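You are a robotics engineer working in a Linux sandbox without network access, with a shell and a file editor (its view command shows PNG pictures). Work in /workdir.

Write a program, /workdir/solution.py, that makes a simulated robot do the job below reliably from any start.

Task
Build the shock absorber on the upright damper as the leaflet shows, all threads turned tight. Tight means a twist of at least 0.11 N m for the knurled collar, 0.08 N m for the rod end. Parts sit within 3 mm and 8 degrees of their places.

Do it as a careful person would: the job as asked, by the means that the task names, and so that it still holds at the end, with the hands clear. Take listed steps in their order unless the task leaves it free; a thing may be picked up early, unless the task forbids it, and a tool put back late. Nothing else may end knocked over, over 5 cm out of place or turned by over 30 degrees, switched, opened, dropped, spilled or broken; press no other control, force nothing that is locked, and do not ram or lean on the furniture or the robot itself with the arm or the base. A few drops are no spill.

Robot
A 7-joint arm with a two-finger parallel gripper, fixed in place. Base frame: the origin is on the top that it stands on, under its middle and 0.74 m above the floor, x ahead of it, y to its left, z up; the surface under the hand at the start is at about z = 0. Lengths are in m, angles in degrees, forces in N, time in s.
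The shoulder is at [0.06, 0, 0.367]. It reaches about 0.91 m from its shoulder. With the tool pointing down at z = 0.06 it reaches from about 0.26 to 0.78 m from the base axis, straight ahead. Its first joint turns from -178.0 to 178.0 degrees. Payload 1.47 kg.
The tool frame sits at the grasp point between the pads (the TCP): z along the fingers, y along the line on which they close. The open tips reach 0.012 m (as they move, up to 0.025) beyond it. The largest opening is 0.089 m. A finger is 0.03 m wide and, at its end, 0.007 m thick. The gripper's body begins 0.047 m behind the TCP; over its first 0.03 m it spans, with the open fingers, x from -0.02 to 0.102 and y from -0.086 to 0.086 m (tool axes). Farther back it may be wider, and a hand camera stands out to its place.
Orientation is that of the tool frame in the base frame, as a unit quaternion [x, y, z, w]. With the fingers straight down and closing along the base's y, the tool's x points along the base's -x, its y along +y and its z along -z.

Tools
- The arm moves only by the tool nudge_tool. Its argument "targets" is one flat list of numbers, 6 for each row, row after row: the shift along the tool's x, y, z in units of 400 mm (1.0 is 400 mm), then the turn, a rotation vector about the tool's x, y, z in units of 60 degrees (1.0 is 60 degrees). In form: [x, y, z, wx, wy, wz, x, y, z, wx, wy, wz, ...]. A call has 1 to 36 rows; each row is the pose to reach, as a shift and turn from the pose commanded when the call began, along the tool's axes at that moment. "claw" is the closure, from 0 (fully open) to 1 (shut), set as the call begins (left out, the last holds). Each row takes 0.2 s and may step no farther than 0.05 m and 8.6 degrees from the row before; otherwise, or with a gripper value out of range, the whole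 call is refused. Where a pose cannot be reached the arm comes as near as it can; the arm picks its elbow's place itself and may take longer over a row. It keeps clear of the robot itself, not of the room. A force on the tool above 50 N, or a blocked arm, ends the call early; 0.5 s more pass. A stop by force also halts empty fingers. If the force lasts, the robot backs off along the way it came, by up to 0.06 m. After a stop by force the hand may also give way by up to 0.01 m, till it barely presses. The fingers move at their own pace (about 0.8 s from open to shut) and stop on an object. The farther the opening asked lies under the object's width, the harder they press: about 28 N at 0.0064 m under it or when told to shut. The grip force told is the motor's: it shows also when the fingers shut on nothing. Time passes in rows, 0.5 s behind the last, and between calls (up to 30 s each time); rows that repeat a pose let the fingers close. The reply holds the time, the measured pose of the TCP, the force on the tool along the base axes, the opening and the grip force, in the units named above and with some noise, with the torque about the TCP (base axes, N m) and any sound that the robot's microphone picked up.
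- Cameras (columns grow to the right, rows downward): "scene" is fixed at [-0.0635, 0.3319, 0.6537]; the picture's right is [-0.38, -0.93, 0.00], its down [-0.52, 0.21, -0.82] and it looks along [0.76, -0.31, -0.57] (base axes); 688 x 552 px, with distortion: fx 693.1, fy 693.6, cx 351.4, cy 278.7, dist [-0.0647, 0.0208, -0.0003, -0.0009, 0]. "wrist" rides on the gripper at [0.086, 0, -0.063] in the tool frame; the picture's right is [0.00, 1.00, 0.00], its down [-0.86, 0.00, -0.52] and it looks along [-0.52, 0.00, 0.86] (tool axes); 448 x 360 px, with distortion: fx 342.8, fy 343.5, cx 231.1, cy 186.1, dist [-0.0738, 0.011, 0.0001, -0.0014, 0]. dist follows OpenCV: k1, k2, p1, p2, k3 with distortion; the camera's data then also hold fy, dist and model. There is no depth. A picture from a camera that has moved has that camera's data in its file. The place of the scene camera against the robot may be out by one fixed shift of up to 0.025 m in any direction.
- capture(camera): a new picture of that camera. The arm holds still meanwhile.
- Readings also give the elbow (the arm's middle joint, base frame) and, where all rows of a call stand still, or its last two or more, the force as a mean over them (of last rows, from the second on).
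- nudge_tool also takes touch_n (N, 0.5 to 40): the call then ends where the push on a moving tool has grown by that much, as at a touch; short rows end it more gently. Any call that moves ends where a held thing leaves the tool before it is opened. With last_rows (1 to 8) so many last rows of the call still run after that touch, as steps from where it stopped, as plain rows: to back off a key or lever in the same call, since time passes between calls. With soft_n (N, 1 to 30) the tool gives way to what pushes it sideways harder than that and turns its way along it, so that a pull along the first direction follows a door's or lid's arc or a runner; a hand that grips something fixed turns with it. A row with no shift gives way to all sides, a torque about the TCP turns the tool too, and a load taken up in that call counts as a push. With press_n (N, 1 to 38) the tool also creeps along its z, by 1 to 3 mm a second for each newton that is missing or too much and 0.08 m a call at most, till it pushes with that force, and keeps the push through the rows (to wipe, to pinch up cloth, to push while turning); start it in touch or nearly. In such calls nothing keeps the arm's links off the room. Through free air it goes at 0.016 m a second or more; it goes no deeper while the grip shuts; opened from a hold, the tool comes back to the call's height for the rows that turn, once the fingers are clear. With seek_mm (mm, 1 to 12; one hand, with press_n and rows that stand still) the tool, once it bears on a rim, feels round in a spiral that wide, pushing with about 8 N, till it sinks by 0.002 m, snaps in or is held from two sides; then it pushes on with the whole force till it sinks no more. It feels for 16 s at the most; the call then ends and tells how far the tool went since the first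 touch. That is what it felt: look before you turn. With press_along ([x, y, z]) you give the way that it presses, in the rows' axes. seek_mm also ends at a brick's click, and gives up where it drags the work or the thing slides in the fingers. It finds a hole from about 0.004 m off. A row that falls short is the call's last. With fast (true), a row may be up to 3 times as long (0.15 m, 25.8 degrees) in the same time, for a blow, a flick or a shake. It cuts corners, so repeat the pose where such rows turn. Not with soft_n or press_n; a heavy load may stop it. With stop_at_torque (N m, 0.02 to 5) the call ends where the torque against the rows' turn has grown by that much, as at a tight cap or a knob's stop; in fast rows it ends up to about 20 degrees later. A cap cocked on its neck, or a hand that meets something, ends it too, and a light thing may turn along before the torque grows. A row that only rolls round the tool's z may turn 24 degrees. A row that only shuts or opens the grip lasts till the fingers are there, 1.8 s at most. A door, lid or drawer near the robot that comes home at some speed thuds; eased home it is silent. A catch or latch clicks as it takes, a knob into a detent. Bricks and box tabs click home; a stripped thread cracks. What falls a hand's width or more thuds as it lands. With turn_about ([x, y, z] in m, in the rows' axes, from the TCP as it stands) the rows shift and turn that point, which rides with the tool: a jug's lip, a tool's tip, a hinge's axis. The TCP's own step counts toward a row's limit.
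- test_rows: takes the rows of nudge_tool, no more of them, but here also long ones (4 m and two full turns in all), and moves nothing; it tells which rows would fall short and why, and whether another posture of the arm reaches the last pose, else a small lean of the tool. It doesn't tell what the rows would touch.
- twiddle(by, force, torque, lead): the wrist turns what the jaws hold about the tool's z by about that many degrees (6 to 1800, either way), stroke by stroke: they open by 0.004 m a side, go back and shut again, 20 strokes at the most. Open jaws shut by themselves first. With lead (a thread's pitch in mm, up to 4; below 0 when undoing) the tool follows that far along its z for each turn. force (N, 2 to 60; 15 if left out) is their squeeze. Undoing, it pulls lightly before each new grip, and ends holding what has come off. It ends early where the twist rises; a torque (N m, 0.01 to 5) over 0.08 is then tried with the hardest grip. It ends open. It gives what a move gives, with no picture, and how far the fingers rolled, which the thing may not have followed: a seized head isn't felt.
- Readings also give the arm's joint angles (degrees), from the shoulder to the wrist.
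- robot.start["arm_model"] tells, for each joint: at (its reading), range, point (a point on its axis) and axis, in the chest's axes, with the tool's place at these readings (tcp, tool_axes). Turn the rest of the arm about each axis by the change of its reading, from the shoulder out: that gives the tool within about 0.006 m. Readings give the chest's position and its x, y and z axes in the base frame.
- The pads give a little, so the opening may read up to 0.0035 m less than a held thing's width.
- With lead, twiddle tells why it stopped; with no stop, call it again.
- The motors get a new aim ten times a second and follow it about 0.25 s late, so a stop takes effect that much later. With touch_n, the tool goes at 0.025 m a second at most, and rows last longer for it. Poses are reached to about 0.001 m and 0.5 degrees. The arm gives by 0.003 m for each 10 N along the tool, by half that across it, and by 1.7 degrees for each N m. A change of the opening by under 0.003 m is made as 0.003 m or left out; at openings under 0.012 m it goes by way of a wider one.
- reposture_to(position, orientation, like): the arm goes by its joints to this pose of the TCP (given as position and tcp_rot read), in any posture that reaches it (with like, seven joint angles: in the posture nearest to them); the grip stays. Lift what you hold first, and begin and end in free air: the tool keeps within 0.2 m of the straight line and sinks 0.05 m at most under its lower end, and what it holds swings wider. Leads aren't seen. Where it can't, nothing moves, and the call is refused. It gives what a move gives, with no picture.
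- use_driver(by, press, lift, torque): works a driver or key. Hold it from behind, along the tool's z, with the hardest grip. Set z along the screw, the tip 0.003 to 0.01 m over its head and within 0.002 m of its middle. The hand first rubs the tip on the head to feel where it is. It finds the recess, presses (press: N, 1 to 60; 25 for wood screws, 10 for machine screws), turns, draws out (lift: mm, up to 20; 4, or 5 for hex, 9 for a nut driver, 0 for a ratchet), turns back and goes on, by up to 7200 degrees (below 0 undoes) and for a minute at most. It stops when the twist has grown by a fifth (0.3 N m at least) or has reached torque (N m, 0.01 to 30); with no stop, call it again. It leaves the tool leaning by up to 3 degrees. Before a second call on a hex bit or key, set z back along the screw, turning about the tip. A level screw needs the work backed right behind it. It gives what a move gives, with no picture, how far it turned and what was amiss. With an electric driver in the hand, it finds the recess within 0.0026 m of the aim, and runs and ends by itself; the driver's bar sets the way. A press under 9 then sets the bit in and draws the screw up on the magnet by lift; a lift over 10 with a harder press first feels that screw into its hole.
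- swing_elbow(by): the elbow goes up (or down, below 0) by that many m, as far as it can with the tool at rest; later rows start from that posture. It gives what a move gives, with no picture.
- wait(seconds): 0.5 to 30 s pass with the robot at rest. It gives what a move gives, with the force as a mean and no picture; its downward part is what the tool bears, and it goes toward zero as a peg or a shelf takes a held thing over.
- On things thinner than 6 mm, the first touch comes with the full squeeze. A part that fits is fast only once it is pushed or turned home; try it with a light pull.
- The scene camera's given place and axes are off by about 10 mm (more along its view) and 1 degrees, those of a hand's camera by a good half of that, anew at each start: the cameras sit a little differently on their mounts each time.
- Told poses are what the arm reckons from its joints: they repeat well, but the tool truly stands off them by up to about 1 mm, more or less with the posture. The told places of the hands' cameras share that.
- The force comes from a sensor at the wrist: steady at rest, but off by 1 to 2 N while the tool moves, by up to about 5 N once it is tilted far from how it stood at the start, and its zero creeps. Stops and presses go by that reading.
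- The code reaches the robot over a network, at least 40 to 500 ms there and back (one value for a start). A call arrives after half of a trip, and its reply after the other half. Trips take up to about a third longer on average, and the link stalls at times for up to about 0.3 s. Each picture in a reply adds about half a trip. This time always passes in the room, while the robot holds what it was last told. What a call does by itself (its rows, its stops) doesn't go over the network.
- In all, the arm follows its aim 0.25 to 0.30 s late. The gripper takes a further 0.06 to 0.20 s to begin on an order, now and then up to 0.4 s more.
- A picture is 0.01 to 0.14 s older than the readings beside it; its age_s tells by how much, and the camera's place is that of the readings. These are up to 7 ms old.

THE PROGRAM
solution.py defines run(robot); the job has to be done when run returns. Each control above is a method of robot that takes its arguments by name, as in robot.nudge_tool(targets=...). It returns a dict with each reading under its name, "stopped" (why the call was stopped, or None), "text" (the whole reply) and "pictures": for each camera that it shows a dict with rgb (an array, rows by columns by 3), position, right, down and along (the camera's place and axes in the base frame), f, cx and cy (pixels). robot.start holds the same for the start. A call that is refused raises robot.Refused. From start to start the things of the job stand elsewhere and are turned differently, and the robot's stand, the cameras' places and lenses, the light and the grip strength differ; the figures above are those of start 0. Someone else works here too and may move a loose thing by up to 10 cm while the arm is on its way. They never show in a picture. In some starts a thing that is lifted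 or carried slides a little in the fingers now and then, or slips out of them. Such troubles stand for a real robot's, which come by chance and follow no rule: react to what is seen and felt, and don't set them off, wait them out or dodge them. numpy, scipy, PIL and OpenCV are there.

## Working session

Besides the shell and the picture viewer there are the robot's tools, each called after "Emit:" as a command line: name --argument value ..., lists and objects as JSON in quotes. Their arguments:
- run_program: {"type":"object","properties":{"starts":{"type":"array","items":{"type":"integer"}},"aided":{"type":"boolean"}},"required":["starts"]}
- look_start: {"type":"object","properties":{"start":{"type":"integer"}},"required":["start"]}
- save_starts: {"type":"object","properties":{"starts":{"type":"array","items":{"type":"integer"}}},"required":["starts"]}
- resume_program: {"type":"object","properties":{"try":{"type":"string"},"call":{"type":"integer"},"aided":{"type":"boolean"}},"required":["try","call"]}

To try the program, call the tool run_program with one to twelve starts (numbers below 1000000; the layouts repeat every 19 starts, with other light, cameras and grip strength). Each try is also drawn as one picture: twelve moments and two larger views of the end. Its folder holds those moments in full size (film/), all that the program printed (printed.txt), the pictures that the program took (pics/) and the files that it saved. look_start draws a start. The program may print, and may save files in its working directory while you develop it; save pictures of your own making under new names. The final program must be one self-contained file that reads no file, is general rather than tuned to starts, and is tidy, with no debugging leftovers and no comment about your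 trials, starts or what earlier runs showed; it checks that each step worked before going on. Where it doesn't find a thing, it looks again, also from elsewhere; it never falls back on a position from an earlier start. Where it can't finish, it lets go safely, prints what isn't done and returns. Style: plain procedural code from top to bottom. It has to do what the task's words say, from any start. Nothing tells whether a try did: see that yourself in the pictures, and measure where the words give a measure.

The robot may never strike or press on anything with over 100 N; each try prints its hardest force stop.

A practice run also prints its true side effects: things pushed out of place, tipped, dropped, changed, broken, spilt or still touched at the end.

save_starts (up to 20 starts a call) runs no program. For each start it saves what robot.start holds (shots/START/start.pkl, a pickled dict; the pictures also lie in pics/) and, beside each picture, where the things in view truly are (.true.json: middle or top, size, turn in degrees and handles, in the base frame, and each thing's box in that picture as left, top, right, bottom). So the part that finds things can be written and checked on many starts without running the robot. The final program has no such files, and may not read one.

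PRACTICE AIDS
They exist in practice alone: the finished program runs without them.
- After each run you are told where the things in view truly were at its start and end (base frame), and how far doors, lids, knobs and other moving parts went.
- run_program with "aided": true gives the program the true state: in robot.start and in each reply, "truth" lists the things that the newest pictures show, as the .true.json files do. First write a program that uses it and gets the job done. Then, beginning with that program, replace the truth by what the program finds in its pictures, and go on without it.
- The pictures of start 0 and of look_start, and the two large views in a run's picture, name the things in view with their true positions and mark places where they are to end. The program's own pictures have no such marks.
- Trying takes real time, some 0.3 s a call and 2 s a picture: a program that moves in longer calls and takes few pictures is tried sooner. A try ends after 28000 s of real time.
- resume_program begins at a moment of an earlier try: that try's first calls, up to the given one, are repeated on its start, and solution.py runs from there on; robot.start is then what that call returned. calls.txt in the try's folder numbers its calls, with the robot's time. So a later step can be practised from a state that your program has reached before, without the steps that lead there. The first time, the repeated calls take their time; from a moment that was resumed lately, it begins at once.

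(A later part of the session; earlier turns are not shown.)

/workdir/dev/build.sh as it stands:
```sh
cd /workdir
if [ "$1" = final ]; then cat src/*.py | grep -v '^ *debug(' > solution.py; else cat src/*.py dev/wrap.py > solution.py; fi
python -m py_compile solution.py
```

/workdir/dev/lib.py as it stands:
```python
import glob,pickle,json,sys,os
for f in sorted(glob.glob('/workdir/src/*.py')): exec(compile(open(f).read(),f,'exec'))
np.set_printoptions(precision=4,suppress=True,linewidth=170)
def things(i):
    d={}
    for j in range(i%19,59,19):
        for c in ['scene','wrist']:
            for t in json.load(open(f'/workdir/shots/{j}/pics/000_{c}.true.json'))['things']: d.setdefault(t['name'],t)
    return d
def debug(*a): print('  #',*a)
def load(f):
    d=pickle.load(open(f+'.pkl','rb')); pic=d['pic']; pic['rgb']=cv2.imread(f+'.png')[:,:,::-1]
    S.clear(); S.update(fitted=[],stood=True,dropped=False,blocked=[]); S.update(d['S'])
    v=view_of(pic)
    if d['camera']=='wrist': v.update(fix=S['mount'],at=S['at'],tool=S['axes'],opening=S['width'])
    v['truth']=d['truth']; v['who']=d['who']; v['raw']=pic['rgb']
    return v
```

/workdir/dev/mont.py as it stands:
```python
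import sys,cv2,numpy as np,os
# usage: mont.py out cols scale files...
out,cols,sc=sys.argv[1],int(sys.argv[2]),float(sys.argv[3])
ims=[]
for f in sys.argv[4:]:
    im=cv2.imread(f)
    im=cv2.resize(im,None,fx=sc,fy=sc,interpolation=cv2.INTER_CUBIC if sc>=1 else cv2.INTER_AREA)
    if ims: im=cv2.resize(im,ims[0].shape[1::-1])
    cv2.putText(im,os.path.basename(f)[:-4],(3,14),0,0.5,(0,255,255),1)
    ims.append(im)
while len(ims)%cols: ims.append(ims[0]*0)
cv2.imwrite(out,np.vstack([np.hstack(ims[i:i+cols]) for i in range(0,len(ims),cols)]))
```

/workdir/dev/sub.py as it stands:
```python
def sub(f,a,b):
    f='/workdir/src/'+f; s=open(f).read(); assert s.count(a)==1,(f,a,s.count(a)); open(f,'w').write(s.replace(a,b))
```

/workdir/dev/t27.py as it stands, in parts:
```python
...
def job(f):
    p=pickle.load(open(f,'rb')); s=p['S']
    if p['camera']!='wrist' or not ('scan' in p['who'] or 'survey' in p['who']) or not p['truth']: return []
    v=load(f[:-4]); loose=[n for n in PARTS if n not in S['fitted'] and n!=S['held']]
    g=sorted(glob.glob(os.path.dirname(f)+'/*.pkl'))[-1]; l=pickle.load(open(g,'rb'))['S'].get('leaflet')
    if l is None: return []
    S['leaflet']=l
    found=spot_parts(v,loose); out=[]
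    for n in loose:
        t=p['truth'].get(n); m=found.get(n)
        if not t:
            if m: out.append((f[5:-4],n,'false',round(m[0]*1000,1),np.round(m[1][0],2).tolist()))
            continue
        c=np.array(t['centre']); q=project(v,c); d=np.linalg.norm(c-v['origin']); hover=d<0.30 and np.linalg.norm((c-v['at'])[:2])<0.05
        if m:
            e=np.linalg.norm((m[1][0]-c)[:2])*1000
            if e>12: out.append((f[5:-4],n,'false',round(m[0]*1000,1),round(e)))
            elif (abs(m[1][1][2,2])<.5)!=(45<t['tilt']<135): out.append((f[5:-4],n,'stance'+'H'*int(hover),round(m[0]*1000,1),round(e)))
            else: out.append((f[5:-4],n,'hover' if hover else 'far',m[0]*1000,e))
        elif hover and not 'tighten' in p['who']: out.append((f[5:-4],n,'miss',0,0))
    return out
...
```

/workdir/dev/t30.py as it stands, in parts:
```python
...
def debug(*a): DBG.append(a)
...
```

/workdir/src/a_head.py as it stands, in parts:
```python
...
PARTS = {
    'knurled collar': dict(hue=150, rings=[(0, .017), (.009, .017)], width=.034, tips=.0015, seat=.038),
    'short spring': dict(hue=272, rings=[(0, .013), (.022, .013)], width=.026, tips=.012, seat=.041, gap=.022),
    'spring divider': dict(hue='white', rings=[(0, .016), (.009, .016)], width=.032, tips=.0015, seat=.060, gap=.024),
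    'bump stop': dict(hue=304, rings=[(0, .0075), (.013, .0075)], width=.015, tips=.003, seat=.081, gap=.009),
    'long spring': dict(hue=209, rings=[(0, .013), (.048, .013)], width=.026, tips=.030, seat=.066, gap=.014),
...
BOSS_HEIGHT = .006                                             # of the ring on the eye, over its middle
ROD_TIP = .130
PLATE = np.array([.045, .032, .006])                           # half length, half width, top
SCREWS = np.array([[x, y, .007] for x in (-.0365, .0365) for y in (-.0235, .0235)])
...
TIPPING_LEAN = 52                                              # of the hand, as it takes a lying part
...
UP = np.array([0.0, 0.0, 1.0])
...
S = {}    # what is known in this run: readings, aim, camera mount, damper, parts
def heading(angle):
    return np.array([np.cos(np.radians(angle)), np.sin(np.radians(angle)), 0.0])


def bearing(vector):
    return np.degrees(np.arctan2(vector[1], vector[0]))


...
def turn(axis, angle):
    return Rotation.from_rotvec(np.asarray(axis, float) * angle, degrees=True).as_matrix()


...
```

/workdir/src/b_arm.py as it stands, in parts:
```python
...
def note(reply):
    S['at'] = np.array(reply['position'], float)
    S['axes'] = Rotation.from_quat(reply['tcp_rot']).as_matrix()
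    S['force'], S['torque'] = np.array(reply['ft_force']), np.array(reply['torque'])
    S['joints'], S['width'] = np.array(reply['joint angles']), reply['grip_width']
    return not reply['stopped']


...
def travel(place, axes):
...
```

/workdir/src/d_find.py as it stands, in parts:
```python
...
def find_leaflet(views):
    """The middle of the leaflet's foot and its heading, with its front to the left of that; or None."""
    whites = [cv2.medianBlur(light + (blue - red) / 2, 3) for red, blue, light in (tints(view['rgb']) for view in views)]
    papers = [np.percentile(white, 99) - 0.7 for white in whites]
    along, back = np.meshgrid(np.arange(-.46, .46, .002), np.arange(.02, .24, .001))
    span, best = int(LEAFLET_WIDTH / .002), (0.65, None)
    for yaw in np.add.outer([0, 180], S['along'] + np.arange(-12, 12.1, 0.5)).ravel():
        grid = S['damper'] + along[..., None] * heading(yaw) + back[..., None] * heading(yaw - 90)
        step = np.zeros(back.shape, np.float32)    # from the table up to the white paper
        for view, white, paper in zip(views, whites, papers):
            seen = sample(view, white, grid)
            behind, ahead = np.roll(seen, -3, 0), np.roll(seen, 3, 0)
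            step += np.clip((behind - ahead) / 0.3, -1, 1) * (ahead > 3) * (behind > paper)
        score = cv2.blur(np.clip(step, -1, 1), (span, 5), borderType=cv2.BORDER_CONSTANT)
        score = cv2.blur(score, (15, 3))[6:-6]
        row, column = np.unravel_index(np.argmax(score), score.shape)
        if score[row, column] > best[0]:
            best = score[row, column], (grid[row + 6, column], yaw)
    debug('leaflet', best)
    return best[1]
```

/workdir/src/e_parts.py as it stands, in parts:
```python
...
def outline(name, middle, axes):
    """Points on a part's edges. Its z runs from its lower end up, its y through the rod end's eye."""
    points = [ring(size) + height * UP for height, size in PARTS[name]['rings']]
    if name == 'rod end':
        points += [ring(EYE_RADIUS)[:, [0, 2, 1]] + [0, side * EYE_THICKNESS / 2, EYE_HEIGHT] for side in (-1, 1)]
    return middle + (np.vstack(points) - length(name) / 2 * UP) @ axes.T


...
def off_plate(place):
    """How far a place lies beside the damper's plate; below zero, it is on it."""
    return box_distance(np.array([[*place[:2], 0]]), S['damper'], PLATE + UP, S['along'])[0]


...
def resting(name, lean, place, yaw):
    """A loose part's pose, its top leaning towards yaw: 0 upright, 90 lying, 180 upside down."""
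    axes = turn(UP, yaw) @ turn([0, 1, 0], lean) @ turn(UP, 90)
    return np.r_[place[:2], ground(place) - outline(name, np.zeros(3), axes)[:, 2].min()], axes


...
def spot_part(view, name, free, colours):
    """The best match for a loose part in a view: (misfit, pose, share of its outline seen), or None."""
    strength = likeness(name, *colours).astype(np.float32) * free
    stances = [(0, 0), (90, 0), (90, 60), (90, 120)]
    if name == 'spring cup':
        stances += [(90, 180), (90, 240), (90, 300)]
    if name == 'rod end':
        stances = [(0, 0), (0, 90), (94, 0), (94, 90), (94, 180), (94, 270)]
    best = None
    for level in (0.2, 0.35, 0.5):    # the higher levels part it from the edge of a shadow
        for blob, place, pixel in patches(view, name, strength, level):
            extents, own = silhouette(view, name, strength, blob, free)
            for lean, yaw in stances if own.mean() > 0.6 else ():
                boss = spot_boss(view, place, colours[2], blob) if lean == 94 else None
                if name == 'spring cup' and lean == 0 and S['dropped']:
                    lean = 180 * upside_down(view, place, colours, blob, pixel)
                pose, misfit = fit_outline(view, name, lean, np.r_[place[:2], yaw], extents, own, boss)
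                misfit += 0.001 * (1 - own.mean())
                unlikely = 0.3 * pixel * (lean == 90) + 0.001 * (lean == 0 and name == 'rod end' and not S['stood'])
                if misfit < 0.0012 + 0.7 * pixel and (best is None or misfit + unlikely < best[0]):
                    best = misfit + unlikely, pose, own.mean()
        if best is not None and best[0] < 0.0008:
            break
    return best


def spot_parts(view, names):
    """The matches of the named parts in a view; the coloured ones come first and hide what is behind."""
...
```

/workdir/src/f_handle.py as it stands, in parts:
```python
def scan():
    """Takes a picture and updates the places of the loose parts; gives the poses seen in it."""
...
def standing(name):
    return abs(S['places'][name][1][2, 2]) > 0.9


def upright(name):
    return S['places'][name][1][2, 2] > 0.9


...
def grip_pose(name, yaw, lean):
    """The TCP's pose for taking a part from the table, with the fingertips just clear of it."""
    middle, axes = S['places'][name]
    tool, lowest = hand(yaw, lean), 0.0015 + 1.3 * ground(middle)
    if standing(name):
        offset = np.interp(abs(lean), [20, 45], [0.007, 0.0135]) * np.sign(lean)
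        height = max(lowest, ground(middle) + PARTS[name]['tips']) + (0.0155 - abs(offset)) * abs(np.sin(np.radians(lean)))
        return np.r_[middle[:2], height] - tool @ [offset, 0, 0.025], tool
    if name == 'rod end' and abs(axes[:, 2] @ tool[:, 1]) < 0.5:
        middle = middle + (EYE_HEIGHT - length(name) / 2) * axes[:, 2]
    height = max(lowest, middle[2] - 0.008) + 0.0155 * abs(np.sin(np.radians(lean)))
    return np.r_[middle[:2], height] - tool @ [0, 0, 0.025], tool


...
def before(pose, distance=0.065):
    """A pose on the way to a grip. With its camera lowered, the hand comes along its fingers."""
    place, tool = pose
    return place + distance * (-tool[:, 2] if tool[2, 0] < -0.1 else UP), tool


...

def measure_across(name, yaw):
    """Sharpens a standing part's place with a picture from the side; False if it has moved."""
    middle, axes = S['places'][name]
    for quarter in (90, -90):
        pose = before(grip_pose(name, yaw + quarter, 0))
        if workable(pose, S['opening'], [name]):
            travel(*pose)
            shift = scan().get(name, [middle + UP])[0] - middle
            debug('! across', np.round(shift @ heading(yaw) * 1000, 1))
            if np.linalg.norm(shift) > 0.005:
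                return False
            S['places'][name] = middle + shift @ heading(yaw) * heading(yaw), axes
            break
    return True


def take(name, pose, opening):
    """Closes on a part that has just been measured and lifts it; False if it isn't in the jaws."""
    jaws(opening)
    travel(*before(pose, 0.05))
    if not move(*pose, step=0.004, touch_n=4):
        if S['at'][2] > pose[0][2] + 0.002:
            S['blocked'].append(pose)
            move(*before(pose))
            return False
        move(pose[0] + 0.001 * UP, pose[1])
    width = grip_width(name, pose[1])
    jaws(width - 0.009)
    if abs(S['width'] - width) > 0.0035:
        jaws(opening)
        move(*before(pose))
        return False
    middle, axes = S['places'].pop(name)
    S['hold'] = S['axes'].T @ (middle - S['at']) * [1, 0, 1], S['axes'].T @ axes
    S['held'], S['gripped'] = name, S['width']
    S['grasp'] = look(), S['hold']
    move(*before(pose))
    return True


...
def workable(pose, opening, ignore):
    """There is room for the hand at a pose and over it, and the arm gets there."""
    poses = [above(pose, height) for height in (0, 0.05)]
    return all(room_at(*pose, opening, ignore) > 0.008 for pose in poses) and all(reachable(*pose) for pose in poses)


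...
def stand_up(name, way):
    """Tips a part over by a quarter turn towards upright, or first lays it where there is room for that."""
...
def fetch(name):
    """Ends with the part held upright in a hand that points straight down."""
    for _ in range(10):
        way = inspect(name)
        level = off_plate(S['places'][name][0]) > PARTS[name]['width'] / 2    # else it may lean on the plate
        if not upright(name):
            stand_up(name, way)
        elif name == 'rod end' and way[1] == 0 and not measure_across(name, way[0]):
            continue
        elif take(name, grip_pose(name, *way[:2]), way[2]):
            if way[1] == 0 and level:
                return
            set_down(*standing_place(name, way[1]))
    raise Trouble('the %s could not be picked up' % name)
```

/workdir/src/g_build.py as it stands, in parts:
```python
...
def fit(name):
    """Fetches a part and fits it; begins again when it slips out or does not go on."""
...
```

```bash
cd /workdir; python dev/sum.py runs/055_start1011 | grep -v "^    knr" | cut -c1-600 | tail -12; grep -n "slipped\|slide" runs/055_start1011/log.txt | tail -5; grep "PIC 04[4-9]\|PIC 05[0-3]" runs/055_start1011/log.txt | cut -c1-200; cat dev/t17.py; cat dev/x1.py
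```

```text
== 055_start1011 c393 t745 Stopped, because the rod end could not be picked up. Not done: rod end.
    C 0.332 1454.535 -9.973 | shg -0.1 | spr 0.0 | bup -0.4 | SLIDE@034 [ 1.8 -0.4  8.6] tilt 1 | ! slide long spring 9.6 | ! again long spring | log -0.4 | spp -0.3 | c319 t592 nud 2 move<take<stand_up<fetch STOP stopped in row 2: the held thing left the tool; the commanded pos | ! slipped rod end [ 406. -317.   94.] | ! across 0.0 | ! across 0.0 | ! across 0.0 | ! across 0.0 | ! across 0.0 | ! across 0.0 | ! across 0.0 | ! across 0.0 | ! across 0.0 | ! across 0.0
274:  # slide bump stop -0.2
298:  # ! slide long spring 9.6
319:  # slide long spring -0.2
360:  # slide spring cup -0.2
399:  # ! slipped rod end [ 406. -317.   94.]
c303 PIC 044 wrist look<take<stand_up<fetch<fit TRUE in hand [ 5.9  0.9 20.9] tilt 94 yaw -32.0
c313 PIC 045 wrist look<scan<inspect<fetch<fit 
c318 PIC 046 wrist look<take<stand_up<fetch<fit TRUE in hand [-6.5 -0.3 26.6] tilt 94 yaw 136.0
c325 PIC 047 wrist look<scan<inspect<fetch<fit 
c328 PIC 048 wrist look<scan<inspect<fetch<fit 
c331 PIC 049 wrist look<scan<inspect<fetch<fit 
c333 PIC 050 wrist look<scan<measure_across<fetch<fit 
c336 PIC 051 wrist look<scan<inspect<fetch<fit 
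c339 PIC 052 wrist look<scan<measure_across<fetch<fit 
c342 PIC 053 wrist look<scan<inspect<fetch<fit 
exec(open('dev/lib.py').read())
ims=[]
_fo=fit_outline
for f,n in [a.split(':') for a in sys.argv[1:]]:
    name=[k for k in PARTS if n in k][0]
    v=load('runs/'+f); S['dropped']=True; c=np.array(v['truth'][name]['centre']); q=project(v,c).astype(int); R=[]
    def fit_outline(view,nm,lean,guess,ext,own,boss):
        r=_fo(view,nm,lean,guess,ext,own,boss)
        if nm==name and np.linalg.norm(r[0][0]-c)<0.03: R.append((round(r[1]*1000,2),lean,round(own.mean(),1),r[0],boss,ext))
        return r
    spot_parts(v,[k for k in PARTS if k not in S['fitted']])
    R.sort(key=lambda r:r[0]); print(f,name,[r[:3] for r in R[:4]])
    P=60; im=cv2.resize(cv2.copyMakeBorder(v['raw'],P,P,P,P,0)[q[1]:q[1]+2*P,q[0]:q[0]+2*P,::-1],None,fx=3,fy=3,interpolation=cv2.INTER_CUBIC)
    T=lambda p:((p-q+P+.5)*3).astype(np.int32)
    if R: cv2.polylines(im,[cv2.convexHull(T(project(v,outline(name,*R[0][3]))))],True,(0,255,0),1)
    for r in R:
        if r[4] is not None: cv2.circle(im,tuple(T(r[4]).tolist()),3,(0,255,255),-1)
    ims.append(im)
cv2.imwrite('w/m.png',np.hstack(ims))

PKL = '049_start34/046'


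def experiment():
    r = S['robot']; note(r.start); S['aim'] = S['at'], S['axes']
    S['held'] = 'rod end'; tool = hand(outward()); touch = S['at']
    follow([(touch + 0.002 * UP, tool)] * 4)
    follow([(touch + 0.004 * UP, tool)] * 4)
    touch_down(touch, tool, touch[2] - 0.004)
    print(catch_thread(np.zeros(3)))
    S['held'] = None
    tighten_rod_end()
```

```bash
cd /workdir; cat > /tmp/e.py <<'E'
exec(open('dev/sub.py').read())
sub('d_find.py','''        step = np.zeros(back.shape, np.float32)    # from the table up to the white paper
''','''        step = np.zeros(back.shape, np.float32)    # 1 where the table meets the white paper, less where it does not
''')
sub('d_find.py','''            step += np.clip((behind - ahead) / 0.3, -1, 1) * (ahead > 3) * (behind > paper)
        score = cv2.blur(np.clip(step, -1, 1), (span, 5), borderType=cv2.BORDER_CONSTANT)
        score = cv2.blur(score, (15, 3))[6:-6]
''','''            step += (np.clip((behind - ahead) / 0.2, 0, 1.5) * (behind > paper) - 0.5) * (ahead > 4) * (behind > 4)
        score = cv2.blur(np.clip(step, -0.5, 1), (span, 5), borderType=cv2.BORDER_CONSTANT)[6:-6]
''')
sub('d_find.py','(0.65, None)','(0.55, None)')
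E
python /tmp/e.py; time python dev/t30.py;  python dev/mont.py /tmp/m.png 3 1 runs/055_start1011/04[6-9].png runs/055_start1011/05[0-1].png
```

```text
82
start score other l0 l1 yaw old0 old1 back
[[   0.      0.59    0.     -8.48  -97.45   -0.77   -8.48  -97.45 -116.  ]
 [   8.1     0.78    0.     -2.21  -94.78   -0.45   -2.21  -94.78 -111.9 ]
 [  42.5     0.97    0.      2.14  -93.51    0.04    2.14  -93.51 -107.  ]
 [1016.9     1.      0.      4.34  -91.44    0.67    4.34  -91.44  -66.  ]
 [1025.      1.      0.      9.41  -87.7     1.13    9.41  -87.7   -51.  ]]
[[   3.      0.59    0.     -0.36  -87.7     0.82   -0.36  -87.7  -116.  ]
 [  16.      0.68    0.     -3.63  -89.52    0.33   -3.63  -89.52  -69.  ]
 [  42.      0.7     0.     -4.7   -91.43    0.38   -4.7   -91.43  -94.  ]
 [  40.      0.72    0.     -8.48  -90.71    0.78   -8.48  -90.71 -113.  ]
 [   6.      0.76    0.     -4.83  -91.68    1.13   -4.83  -91.68  -88.  ]
 [  18.      0.77    0.      3.36  -91.42    0.82    3.36  -91.42 -112.  ]]
[[  45.      0.99    0.      9.41  -93.99   -0.2     9.41  -93.99  -64.  ]
 [  40.      0.72    0.     -8.48  -90.71    0.78   -8.48  -90.71 -113.  ]
 [  11.      0.94    0.     -6.65  -92.21    0.76   -6.65  -92.21 -108.  ]
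 [1018.      0.81    0.      6.34  -94.18    0.19    6.34  -94.18 -107.  ]
 [1021.      1.      0.      6.17  -94.61   -0.26    6.17  -94.61 -101.  ]
 [  37.      0.79    0.      5.31  -91.49    0.45    5.31  -91.49 -112.  ]]
real	2m30.148s
user	3m16.637s
sys	1m18.386s
```

View /tmp/m.png

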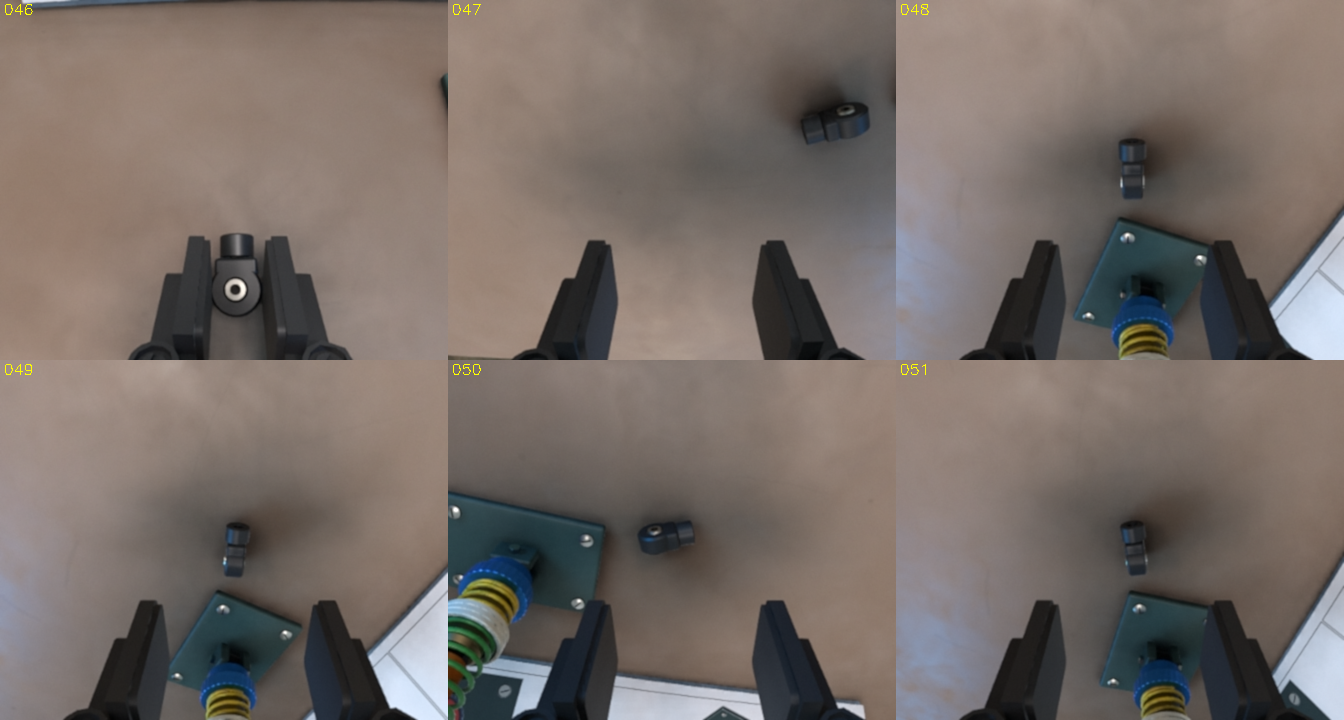

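```bash
cd /workdir; cat > /tmp/e.py <<'E'
exec(open('dev/sub.py').read())
sub('d_find.py','''            step += (np.clip((behind - ahead) / 0.2, 0, 1.5) * (behind > paper) - 0.5) * (ahead > 4) * (behind > 4)
        score = cv2.blur(np.clip(step, -0.5, 1), (span, 5), borderType=cv2.BORDER_CONSTANT)[6:-6]
''','''            step += (np.clip((behind - ahead) / 0.25, 0, 1.2) * (behind > paper) - 0.2) * (ahead > 3) * (behind > 3)
        score = cv2.blur(np.clip(step, -0.5, 1), (span, 5), borderType=cv2.BORDER_CONSTANT)[6:-6]
''')
sub('d_find.py','(0.55, None)','(0.6, None)')
E
python /tmp/e.py; time python dev/t30.py; python - <<'E'
import pickle
for k in (47,48,50):
    d=pickle.load(open(f'/workdir/runs/055_start1011/{k:03d}.pkl','rb')); print(d['truth']['rod end'], d['call'])
d=pickle.load(open(f'/workdir/runs/055_start1011/045.pkl','rb')); print(d['truth']['rod end'], d['call'])
E
```

```text
82
start score other l0 l1 yaw old0 old1 back
[[   0.      0.82    0.     -8.48  -96.45   -0.77   -8.48  -96.45 -116.  ]
 [   8.1     0.92    0.     -2.36  -94.78   -0.46   -2.36  -94.78 -112.  ]
 [  42.5     0.99    0.      2.07  -93.45    0.02    2.07  -93.45 -107.  ]
 [1016.9     1.      0.      4.21  -91.42    0.47    4.21  -91.42  -66.  ]
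 [1025.      1.      0.      6.34  -87.7     1.13    6.34  -87.7   -51.  ]]
[[1024.      0.82    0.      0.58  -93.2     0.15    0.58  -93.2   -52.  ]
 [  16.      0.84    0.     -3.63  -89.52    0.33   -3.63  -89.52  -69.  ]
 [   3.      0.85    0.     -0.36  -87.7     0.82   -0.36  -87.7  -116.  ]
 [  55.      0.86    0.     -0.81  -93.92   -0.21   -0.81  -93.92  -52.  ]
 [  40.      0.87    0.     -8.48  -90.71    0.78   -8.48  -90.71 -113.  ]
 [  17.      0.88    0.     -1.89  -93.56    0.35   -1.89  -93.56  -51.  ]]
[[  40.      0.87    0.     -8.48  -90.71    0.78   -8.48  -90.71 -113.  ]
 [1018.      0.94    0.      6.34  -94.18    0.19    6.34  -94.18 -107.  ]
 [  48.      1.      0.      5.91  -93.24   -0.75    5.91  -93.24 -106.  ]
 [1021.      1.      0.      5.88  -95.57   -0.76    5.88  -95.57 -100.  ]
 [  41.      0.97    0.      5.02  -91.8     0.37    5.02  -91.8  -112.  ]
 [  11.      0.99    0.     -4.9   -91.8     0.26   -4.9   -91.8  -109.  ]]
{'name': 'rod end', 'centre': [0.325, -0.301, 0.009], 'size': [0.019, 0.013, 0.03], 'yaw': -23.0, 'tilt': 83, 'foot_top_z': [-0.003, 0.02]} 325
{'name': 'rod end', 'centre': [0.325, -0.301, 0.009], 'size': [0.019, 0.013, 0.03], 'yaw': -23.0, 'tilt': 83, 'foot_top_z': [-0.003, 0.02]} 328
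{'name': 'rod end', 'centre': [0.325, -0.301, 0.009], 'size': [0.019, 0.013, 0.03], 'yaw': -23.0, 'tilt': 83, 'foot_top_z': [-0.003, 0.02]} 333
{'name': 'rod end', 'centre': [0.396, -0.33, 0.006], 'size': [0.019, 0.013, 0.03], 'yaw': 136.0, 'tilt': 94, 'foot_top_z': [-0.002, 0.014]} 313
real	2m29.088s
user	3m22.578s
sys	1m13.600s
```

```bash
cd /workdir; cat > /tmp/e.py <<'E'
exec(open('dev/sub.py').read())
sub('a_head.py','''ROD_TIP = .130
''','''ON_FACE, ON_EDGE = 94, 83                                      # how far the rod end leans, lying on its eye
ROD_TIP = .130
''')
sub('e_parts.py','''turn([0, 1, 0], lean) @ turn(UP, 90)''','''turn([0, 1, 0], lean) @ turn(UP, 90 * (lean != ON_EDGE))''')
sub('e_parts.py','''        stances = [(0, 0), (0, 90), (94, 0), (94, 90), (94, 180), (94, 270)]
''','''        stances = [(0, 0), (0, 90)] + list(itertools.product((ON_FACE, ON_EDGE), (0, 90, 180, 270)))
''')
sub('e_parts.py','if lean == 94 else','if lean == ON_FACE else')
sub('e_parts.py','''0.001 * (lean == 0 and name == 'rod end' and not S['stood'])''','''(name == 'rod end') * S['doubts'][lean]''')
E
echo; grep -n "stood" src/*.py | cut -c1-170
```

```text
src/e_parts.py:172:                unlikely = 0.3 * pixel * (lean == 90) + 0.001 * (lean == 0 and name == 'rod end' and not S['stood'])
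src/f_handle.py:272:                S['stood'] = name == 'rod end'
src/z_run.py:11:             aim=(S['at'], S['axes']), opening=S['width'], mount=np.zeros(6), places={}, held=None, fitted=[], stood=False, dropped=False, blocked=[],
```

```bash
cd /workdir; python - <<'E'
s=open('/tmp/e.py').read()
a=s.index("sub('e_parts.py','''0.001")
s=s[:a]+'''sub('e_parts.py',"""                unlikely = 0.3 * pixel * (lean == 90) + 0.001 * (lean == 0 and name == 'rod end' and not S['stood'])
                if misfit < 0.0012 + 0.7 * pixel and (best is None or misfit + unlikely < best[0]):
                    best = misfit + unlikely, pose, own.mean()
""","""                score = misfit + doubt(name, lean, pixel)
                if misfit < 0.0012 + 0.7 * pixel and (best is None or score < best[0]):
                    best = score, pose, own.mean()
""")
sub('e_parts.py',"""def spot_part(view""","""def doubt(name, lean, pixel):
    \\"\\"\\"A handicap, in m of misfit, for the stances in which a part is seldom found.\\"\\"\\"
    if name != 'rod end':
        return 0.3 * pixel * (lean == 90)
    return 0.001 * (lean != ON_FACE and not S['stood'] and not (lean == ON_EDGE and S['dropped']))


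def spot_part(view""")
sub('f_handle.py',"""    opening = np.ptp(outline(name, middle, axes) @ heading(lower + 90)) + 0.016
""","""    quarter = 90 if standing(name) else np.degrees(np.arccos(axes[2, 2]))
    opening = np.ptp(outline(name, middle, axes) @ heading(lower + 90)) + 0.016
""")
sub('f_handle.py',"(94 if name == 'rod end' else 90) - TIPPING_LEAN","quarter - TIPPING_LEAN")
'''
exec(s)
E
python dev/t17.py 055_start1011/0{47,48,49,50,51}:rod | cut -c1-250; cat > dev/t31.py <<'E'
exec(open('dev/lib.py').read())
for f in sorted(glob.glob('runs/055_start1011/*.pkl'))[47:56]:
    v=load(f[:-4]); m=spot_parts(v,['rod end']).get('rod end')
    print(f[-7:-4], m and (round(m[0]*1000,2), np.round(m[1][0]*1000,1), round(np.degrees(np.arccos(m[1][1][2,2]))), round(bearing(m[1][1][:,2]))))
E
python dev/t31.py
```

```text
055_start1011/047 rod end [(np.float64(0.5), 83, np.float64(1.0)), (np.float64(0.5), 83, np.float64(1.0)), (np.float64(0.52), 83, np.float64(1.0)), (np.float64(0.52), 83, np.float64(1.0))]
055_start1011/048 rod end [(np.float64(0.45), 83, np.float64(1.0)), (np.float64(0.46), 83, np.float64(1.0)), (np.float64(0.46), 83, np.float64(1.0)), (np.float64(0.46), 83, np.float64(1.0))]
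055_start1011/049 rod end [(np.float64(0.33), 83, np.float64(1.0)), (np.float64(0.33), 83, np.float64(1.0)), (np.float64(0.36), 83, np.float64(1.0)), (np.float64(0.36), 83, np.float64(1.0))]
055_start1011/050 rod end [(np.float64(0.31), 83, np.float64(1.0)), (np.float64(0.31), 83, np.float64(1.0)), (np.float64(0.65), 83, np.float64(1.0)), (np.float64(0.65), 83, np.float64(1.0))]
055_start1011/051 rod end [(np.float64(0.37), 83, np.float64(1.0)), (np.float64(0.38), 83, np.float64(1.0)), (np.float64(0.51), 83, np.float64(1.0)), (np.float64(0.51), 83, np.float64(1.0))]
047 (np.float64(0.5), array([ 322.5, -300.5,    8.8]), 83, 156)
048 (np.float64(0.45), array([ 324.7, -301.1,    8.8]), 83, 157)
049 (np.float64(0.33), array([ 325. , -301.1,    8.8]), 83, -22)
050 (np.float64(0.31), array([ 324. , -300.3,    8.8]), 83, 158)
051 (np.float64(0.37), array([ 324.9, -301.1,    8.8]), 83, -24)
052 (np.float64(0.24), array([ 324.3, -300.5,    8.8]), 83, 158)
053 (np.float64(0.33), array([ 324.6, -301.3,    8.8]), 83, -22)
054 (np.float64(0.27), array([ 324. , -299.1,    8.8]), 83, 158)
055 (np.float64(0.38), array([ 325. , -301.3,    8.8]), 83, -23)
```

View /workdir/w/m.png

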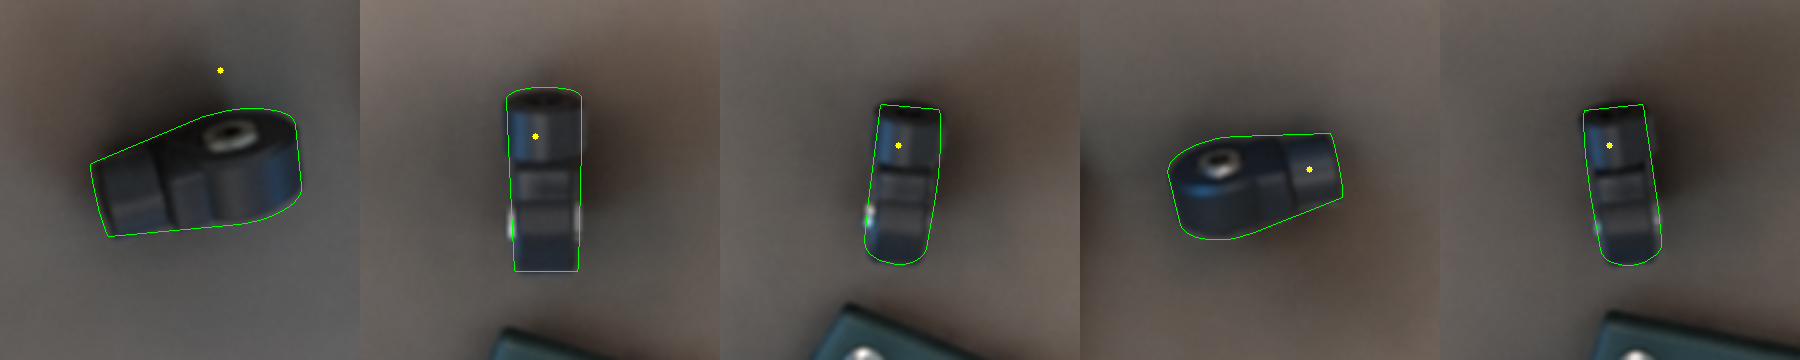

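```bash
cd /workdir; cat > /tmp/e.py <<'E'
exec(open('dev/sub.py').read())
s=open('src/f_handle.py').read()
a=s.index('def measure_across'); b=s.index('def take(')
s=s[:a]+'''def measure_across(name, yaw):
    """Sharpens a part's pose with a picture from the side; False if it has moved."""
    middle, axes = S['places'][name]
    for quarter in (90, -90):
        pose = before(grip_pose(name, yaw + quarter, 0))
        if workable(pose, S['opening'], [name]):
            travel(*pose)
            place, turned = scan().get(name, (middle + UP, axes))
            debug('! across', np.round((place - middle) * 1000, 1))
            if np.linalg.norm(place - middle) > 0.005:
                return False
            middle = middle + (place - middle) @ heading(yaw) * heading(yaw)
            S['places'][name] = middle, axes if standing(name) else turned
            break
    return True


'''+s[b:]
open('src/f_handle.py','w').write(s)
sub('f_handle.py','''        level = off_plate(S['places'][name][0]) > PARTS[name]['width'] / 2    # else it may lean on the plate
        if not upright(name):
            stand_up(name, way)
''','''        middle, axes = S['places'][name]
        level = off_plate(middle) > PARTS[name]['width'] / 2    # else it may lean on the plate
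        if not upright(name):
            on_edge = name == 'rod end' and axes[2, 2] > 0    # then its ends are told apart only from the side
            if not on_edge or measure_across(name, bearing(axes[:, 2])):
                stand_up(name, way)
''')
E
python /tmp/e.py; cat dev/xbuild.sh; sed -n '392,402p' runs/055_start1011/log.txt | cut -c1-200; grep "^c32[0-6]" runs/055_start1011/log.txt | cut -c1-160
```

```text
# sh dev/xbuild.sh dev/x1.py : experiment build; the file defines PKL and experiment()
cd /workdir
cat src/*.py dev/wrap.py $1 > solution.py
cat >> solution.py <<'F'


def run(robot):
    S.clear(); S.update(pickle.load(open('/workdir/runs/' + PKL + '.pkl', 'rb'))['S']); S['robot'] = Logged(robot)
    experiment()
F
python -m py_compile solution.py
  # scan {'od end': ([394.1, -329.6, 6.3], -0.1)}
c314 t583 nud 3 jaws<take<stand_up<fetch {'claw': 0.607} p [ 398.6 -325.8   91.6] yl 225.5 -0.0 e [-0.2 -0.   0.1] F [0.3, 0.6, -0.4] T [-0.08, 0.05, -0.01] w 0.0347 j [-42  25  -2 129   2  26  89]  
c315 t586 nud 11 travel<take<stand_up<fetch  p [ 406.8 -316.7   78.6] yl 225.9 -52.0 e [ 0.3 -0.   0.2] F [0.3, 0.2, -0.7] T [-0.08, 0.08, -0.07] w 0.0347 j [ -6  44 -19 112 -42  57 145]  
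c316 t589 nud 13 move<take<stand_up<fetch {'touch_n': 4} p [ 406.4 -316.6   28.6] yl 226.0 -51.9 e [-0.1  0.1  0.2] F [0.0, 0.4, -0.9] T [-0.12, 0.06, -0.04] w 0.0347 j [ -6  52 -19 108 -41  54 147]  
c317 t591 nud 3 jaws<take<stand_up<fetch {'claw': 0.888} p [ 406.5 -316.6   28.5] yl 226.0 -51.9 e [-0.   0.1  0.1] F [0.0, 0.5, -0.8] T [-0.13, 0.06, -0.03] w 0.0195 j [ -6  52 -19 108 -41  54 147]  
c318 PIC 046 wrist look<take<stand_up<fetch<fit TRUE in hand [-6.5 -0.3 26.6] tilt 94 yaw 136.0
c319 t592 nud 2 move<take<stand_up<fetch  p [ 406.1 -317.    93.6] yl 226.0 -51.9 e [-0.4 -0.3  0.2] F [0.0, 0.5, -0.6] T [-0.1, 0.04, -0.04] w 0.0097 j [ -6  41 -19 112 -42  58 144] STOP stopped in r
  # ! slipped rod end [ 406. -317.   94.]
c320 t594 nud 3 jaws<let_go<fit {'claw': 0.624} p [ 406.  -317.1   93.4] yl 226.0 -51.9 e [-0.1 -0.1 -0.2] F [0.1, 0.5, -0.8] T [-0.11, 0.07, -0.05] w 0.0335 j [ -6  41 -19 112 -42  58 144]  
c321 t595 nud 2 move<rise<fit  p [ 405.3 -317.1  170.2] yl 226.0 -51.9 e [-0.8 -0.1 -0. ] F [0.3, 0.2, -1.0] T [-0.11, 0.1, -0.09] w 0.0335 j [ -4  30 -21 115 -42  65 139]  
c322 t597 wai 0 fit {'seconds': 2} p [ 406.  -317.3  170. ] yl 226.0 -52.0 e [-0.1 -0.3 -0.2] F [0.2, 0.3, -1.0] T [-0.12, 0.07, -0.06] w 0.0335 j [ -4  31 -21 115 -42  65 139]  
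c320 t594 nud 3 jaws<let_go<fit {'claw': 0.624} p [ 406.  -317.1   93.4] yl 226.0 -51.9 e [-0.1 -0.1 -0.2] F [0.1, 0.5, -0.8] T [-0.11, 0.07, -0.05] w 0.0335 j 
c321 t595 nud 2 move<rise<fit  p [ 405.3 -317.1  170.2] yl 226.0 -51.9 e [-0.8 -0.1 -0. ] F [0.3, 0.2, -1.0] T [-0.11, 0.1, -0.09] w 0.0335 j [ -4  30 -21 115 -
c322 t597 wai 0 fit {'seconds': 2} p [ 406.  -317.3  170. ] yl 226.0 -52.0 e [-0.1 -0.3 -0.2] F [0.2, 0.3, -1.0] T [-0.12, 0.07, -0.06] w 0.0335 j [ -4  31 -21 
c323 t600 nud 8 travel<inspect<fetch<fit  p [ 397.1 -325.9   91.7] yl 225.9 0.1 e [-0.4  0.1  0.2] F [0.1, 0.1, -0.2] T [-0.01, 0.02, -0.01] w 0.0335 j [-41  25
c324 t601 nud 3 jaws<inspect<fetch<fit {'claw': 0.438} p [ 397.2 -325.9   91.7] yl 225.9 0.1 e [-0.3  0.1  0.2] F [0.2, 0.2, -0.4] T [-0.03, 0.03, -0.01] w 0.04
c325 PIC 047 wrist look<scan<inspect<fetch<fit 
c326 t607 nud 15 travel<inspect<fetch<fit  p [ 316.7 -297.1   91.3] yl -23.5 0.1 e [-0.2  0.4 -0.2] F [-0.2, -0.1, -0.3] T [0.03, -0.04, 0.0] w 0.0495 j [-69  1
```

```bash
cd /workdir; cat > dev/x1.py <<'E'

PKL = '055_start1011/047'


def experiment():
    r = S['robot']; note(r.start); S['aim'] = S['at'], S['axes']
    fit('rod end')
    print('done')
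E
sh dev/xbuild.sh dev/x1.py
```

```text
(no output)
```

Emit:
resume_program --try "runs/055_start1011" --call 324 --aided true

```text
start 1011: the program ran to its end; ended at 940 s after 149 calls; force stops 0; side effects: none; picture: runs/056_start1011/film.png
truly, at the start (base frame, m): short spring middle [0.293, -0.343, 0.011], turned -76.0 degrees; spring divider middle [0.137, -0.196, 0.005], turned 22.0 degrees; bump stop middle [0.3, -0.219, 0.007], turned 43.0 degrees; long spring middle [0.35, -0.197, 0.024], turned 136.0 degrees; spring cup middle [0.202, -0.159, 0.006], turned 147.0 degrees; knurled collar middle [0.227, -0.078, 0.005], turned 98.0 degrees; rod end middle [0.432, -0.199, 0.006], turned -32.0 degrees; leaflet middle [0.159, -0.445, 0.133], turned 138.0 degrees
truly, at the end (base frame, m): short spring middle [0.244, -0.272, 0.052], turned -60.0 degrees; spring divider middle [0.244, -0.272, 0.065], turned 60.0 degrees; bump stop middle [0.244, -0.272, 0.088], turned -10.0 degrees; long spring middle [0.244, -0.272, 0.09], turned 120.0 degrees; spring cup middle [0.244, -0.272, 0.116], turned 141.0 degrees; knurled collar middle [0.244, -0.272, 0.037], turned 81.0 degrees; rod end middle [0.244, -0.272, 0.138], turned -45.0 degrees; leaflet middle [0.159, -0.445, 0.133], turned 138.0 degrees
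done
```

```bash
cd /workdir; grep "#\|PIC\|STOP" runs/056_start1011/log.txt | grep -v twist | cut -c1-170 | head -50; grep -c . runs/056_start1011/log.txt; tail -5 runs/056_start1011/log.txt | cut -c1-200
```

```text
  # way rod end (np.float64(225.96242098086321), 0, np.float64(0.03500000000000002))
c3 PIC 000 wrist look<scan<inspect<fetch<fit 
  # scan {'od end': ([322.4, -300.3, 8.8], 0.1)}
  # way rod end (np.float64(336.69725353334786), 0, np.float64(0.02800000000000004))
c6 PIC 001 wrist look<scan<inspect<fetch<fit 
  # scan {'od end': ([325.4, -301.0, 8.8], 0.1)}
c11 PIC 002 wrist look<take<stand_up<fetch<fit TRUE in hand [-5.4  0.3 17.7] tilt 82 yaw -22.0
c16 t628 nud 16 move<set_down<stand_up<fetch {'touch_n': 2} p [ 397.8 -326.2   26.6] yl 45.5 -0.1 e [ 0.  -0.2  7.9] F [0.0, 0.2, 0.0] T [-0.04, -0.01, 0.0] w 0.0129 j [-
  # way rod end (np.float64(225.62186818513288), 0, np.float64(0.034999999999999906))
c21 PIC 003 wrist look<scan<inspect<fetch<fit 
  # scan {'od end': ([393.2, -330.4, 8.8], 0.1)}
c23 PIC 004 wrist look<scan<measure_across<fetch<fit 
  # scan {'od end': ([393.8, -330.7, 8.8], 0.1)}
  # ! across [ 0.6 -0.3  0. ]
c28 PIC 005 wrist look<take<stand_up<fetch<fit TRUE in hand [-4.8 -0.6 17.7] tilt 80 yaw 34.0
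c33 t665 nud 16 move<set_down<stand_up<fetch {'touch_n': 2} p [ 397.8 -326.    26.5] yl 46.2 0.0 e [-0.3 -0.5  7.8] F [0.1, 0.0, -0.2] T [-0.02, 0.0, 0.0] w 0.0133 j [-62
  # way rod end (np.float64(45.341246712769134), 0, np.float64(0.034999999999999906))
c38 PIC 006 wrist look<scan<inspect<fetch<fit 
  # scan {'od end': ([394.1, -329.6, 8.8], 0.1)}
c40 PIC 007 wrist look<scan<measure_across<fetch<fit 
  # scan {'od end': ([393.7, -330.0, 8.8], 0.1)}
  # ! across [-0.4 -0.4  0. ]
c45 PIC 008 wrist look<take<stand_up<fetch<fit TRUE in hand [-5.5 -0.1 25.1] tilt 83 yaw -124.0
c49 t699 nud 16 move<set_down<stand_up<fetch {'touch_n': 2} p [ 405.2 -255.4   34.6] yl -36.2 31.1 e [ 0.2 -0.2  7.2] F [0.1, -0.1, 0.0] T [0.06, 0.06, -0.01] w 0.0101 j 
  # way rod end (np.float64(323.8049540106599), 0, 0.026500000000000003)
c54 PIC 009 wrist look<scan<inspect<fetch<fit 
  # scan {'od end': ([391.1, -244.6, 15.0], 1.0)}
c56 PIC 010 wrist look<scan<measure_across<fetch<fit 
  # scan {'od end': ([390.8, -243.6, 15.0], 1.0)}
  # ! across [-0.3  1.   0. ]
c61 PIC 011 wrist look<take<fetch<fit<experiment TRUE in hand [ 0.1 -0.3 22.8] tilt 0 yaw -39.0
c64 PIC 012 wrist look<check_hold<put_on<fit<experiment TRUE in hand [ 0.1 -0.4 23.3] tilt 0 yaw -45.0
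  # slide rod end -0.0
c67 t726 nud 6 move<touch_down<lower<put_on {'touch_n': 3} p [ 240.4 -275.9  167.7] yl -45.3 0.0 e [ 0.  -0.6  7.4] F [0.1, 0.2, 0.3] T [-0.01, 0.03, 0.0] w 0.0101 j [-46
  # depth rod end 0.1299
c70 t729 nud 4 move<touch_down<lower<put_on {'touch_n': 3} p [ 243.3 -271.9  165.5] yl -45.3 0.0 e [-0.3  0.2  5.2] F [0.5, 0.2, 0.1] T [-0.04, 0.06, 0.01] w 0.0101 j [-4
  # depth rod end 0.1277 [-0.3  0.1] True
c74 t734 nud 9 move<catch_thread<put_on<fit {'touch_n': 5} p [ 243.3 -271.9  165.5] yl -61.8 0.1 e [ 0.  0. -7.] F [0.2, 0.4, -1.2] T [-0.06, 0.04, 0.01] w 0.0101 j [-47 
c136 t929 nud 36 sweep<screw<tighten_rod_end<fit {'stop_at_torque': 0.066} p [ 243.  -272.   160.8] yl -26.8 0.1 e [-0.3 -0.1  0.1] F [0.8, -0.1, -1.1] T [0.0, 0.07, -0.0
  # tight rod end 0.45994019243092515 2146.973250316539 -3.597155147094469
193
c147 t938 nud 1 sweep<screw<tighten_rod_end<fit  p [ 243.  -271.7  160.8] yl -47.9 -0.0 e [-0.3  0.2  0.1] F [0.0, 0.2, -0.6] T [-0.06, 0.06, 0.46] w 0.0105 j [-43  -8 -13 158  -4  30  -5]  
  # twist 0.47 turned 2147 yaw -4
c148 t939 nud 3 jaws<screw<tighten_rod_end<fit {'claw': 0.612} p [ 243.  -271.7  160.8] yl -48.9 -0.0 e [-0.3  0.2  0.1] F [0.3, -0.1, -0.8] T [0.04, 0.05, 0.0] w 0.0339 j [-43  -8 -13 158  -4  30  -4
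  # tight rod end 0.45994019243092515 2146.973250316539 -3.597155147094469
c149 t940 nud 2 move<rise<tighten_rod_end<fit  p [ 242.2 -271.2  230.6] yl -48.9 -0.1 e [-1.1  0.7 -0.1] F [0.7, -0.2, -0.9] T [0.04, 0.1, 0.0] w 0.0339 j [-44 -20 -12 154  -6  46  -2]  
```

```bash
cd /workdir; sed -i "s/elif (abs(m\[1\]\[1\]\[2,2\])<.5)!=(45<t\['tilt'\]<135):/elif (abs(m[1][1][2,2])<.5)!=(45<t['tilt']<135) or n=='rod end' and abs(np.degrees(np.arccos(m[1][1][2,2]))-t['tilt'])>6:/" dev/t27.py; time python dev/t27.py '055_*' '049_*' '047_*' '056_*' 2>&1 | cut -c1-900
```

```text
/workdir/dev/t27.py:22: RuntimeWarning: invalid value encountered in arccos
  elif (abs(m[1][1][2,2])<.5)!=(45<t['tilt']<135) or n=='rod end' and abs(np.degrees(np.arccos(m[1][1][2,2]))-t['tilt'])>6: out.append((f[5:-4],n,'stance'+'H'*int(hover),round(m[0]*1000,1),round(e)))
/workdir/dev/t27.py:22: RuntimeWarning: invalid value encountered in arccos
  elif (abs(m[1][1][2,2])<.5)!=(45<t['tilt']<135) or n=='rod end' and abs(np.degrees(np.arccos(m[1][1][2,2]))-t['tilt'])>6: out.append((f[5:-4],n,'stance'+'H'*int(hover),round(m[0]*1000,1),round(e)))
hover {'collar': (43, 1.6, 1.9), 'spring': (41, 1.7, 2.0), 'ivider': (49, 1.6, 2.6), 'p stop': (42, 1.6, 2.4), 'ng cup': (40, 1.5, 2.0), 'od end': (168, 1.8, 2.7)}
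far {'collar': (74, 5.0, 7.6), 'spring': (120, 3.5, 6.4), 'ivider': (122, 5.7, 9.5), 'p stop': (114, 4.3, 7.8), 'ng cup': (124, 3.8, 7.0), 'od end': (145, 3.7, 6.8)}
miss 0 []
false 11 [('047_start48/013', 'od end', 3.0, 499), ('047_start52/013', 'od end', 2.2, 361), ('047_start55/024', 'od end', 1.7, 268), ('049_start1013/021', 'od end', 1.6, 290), ('049_start1013/027', 'od end', 2.4, 239), ('049_start1013/033', 'od end', 1.2, 330), ('049_start1019/029', 'od end', 2.0, 327), ('049_start1019/030', 'od end', 3.0, 273), ('049_start1024/013', 'od end', 2.6, 530), ('055_start1017/014', 'od end', 2.5, 302), ('055_start1018/013', 'od end', 3.0, 555)]
stanceH 0 []
stance 15 [('047_start51/011', 'ivider', 1.0, 6), ('047_start54/011', 'od end', 1.8, 1), ('047_start57/014', 'ng cup', 1.3, 5), ('049_start1007/014', 'ng cup', 1.4, 8), ('049_start1009/012', 'od end', 1.6, 4), ('049_start1010/014', 'od end', 2.1, 1), ('049_start1011/022', 'ivider', 0.8, 4), ('049_start1013/034', 'od end', 2.4, 8), ('049_start1013/036', 'od end', 2.3, 4), ('055_start1011/019', 'ivider', 0.8, 6), ('055_start1013/012', 'ivider', 0.8, 5), ('055_start1014/014', 'ivider', 0.8, 7), ('055_start1015/012', 'ivider', 0.9, 8), ('055_start1018/012', 'ivider', 0.9, 7)]
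real	4m58.895s
user	9m29.344s
sys	0m9.965s
```

```bash
cd /workdir; sh dev/build.sh
```

```text
(no output)
```

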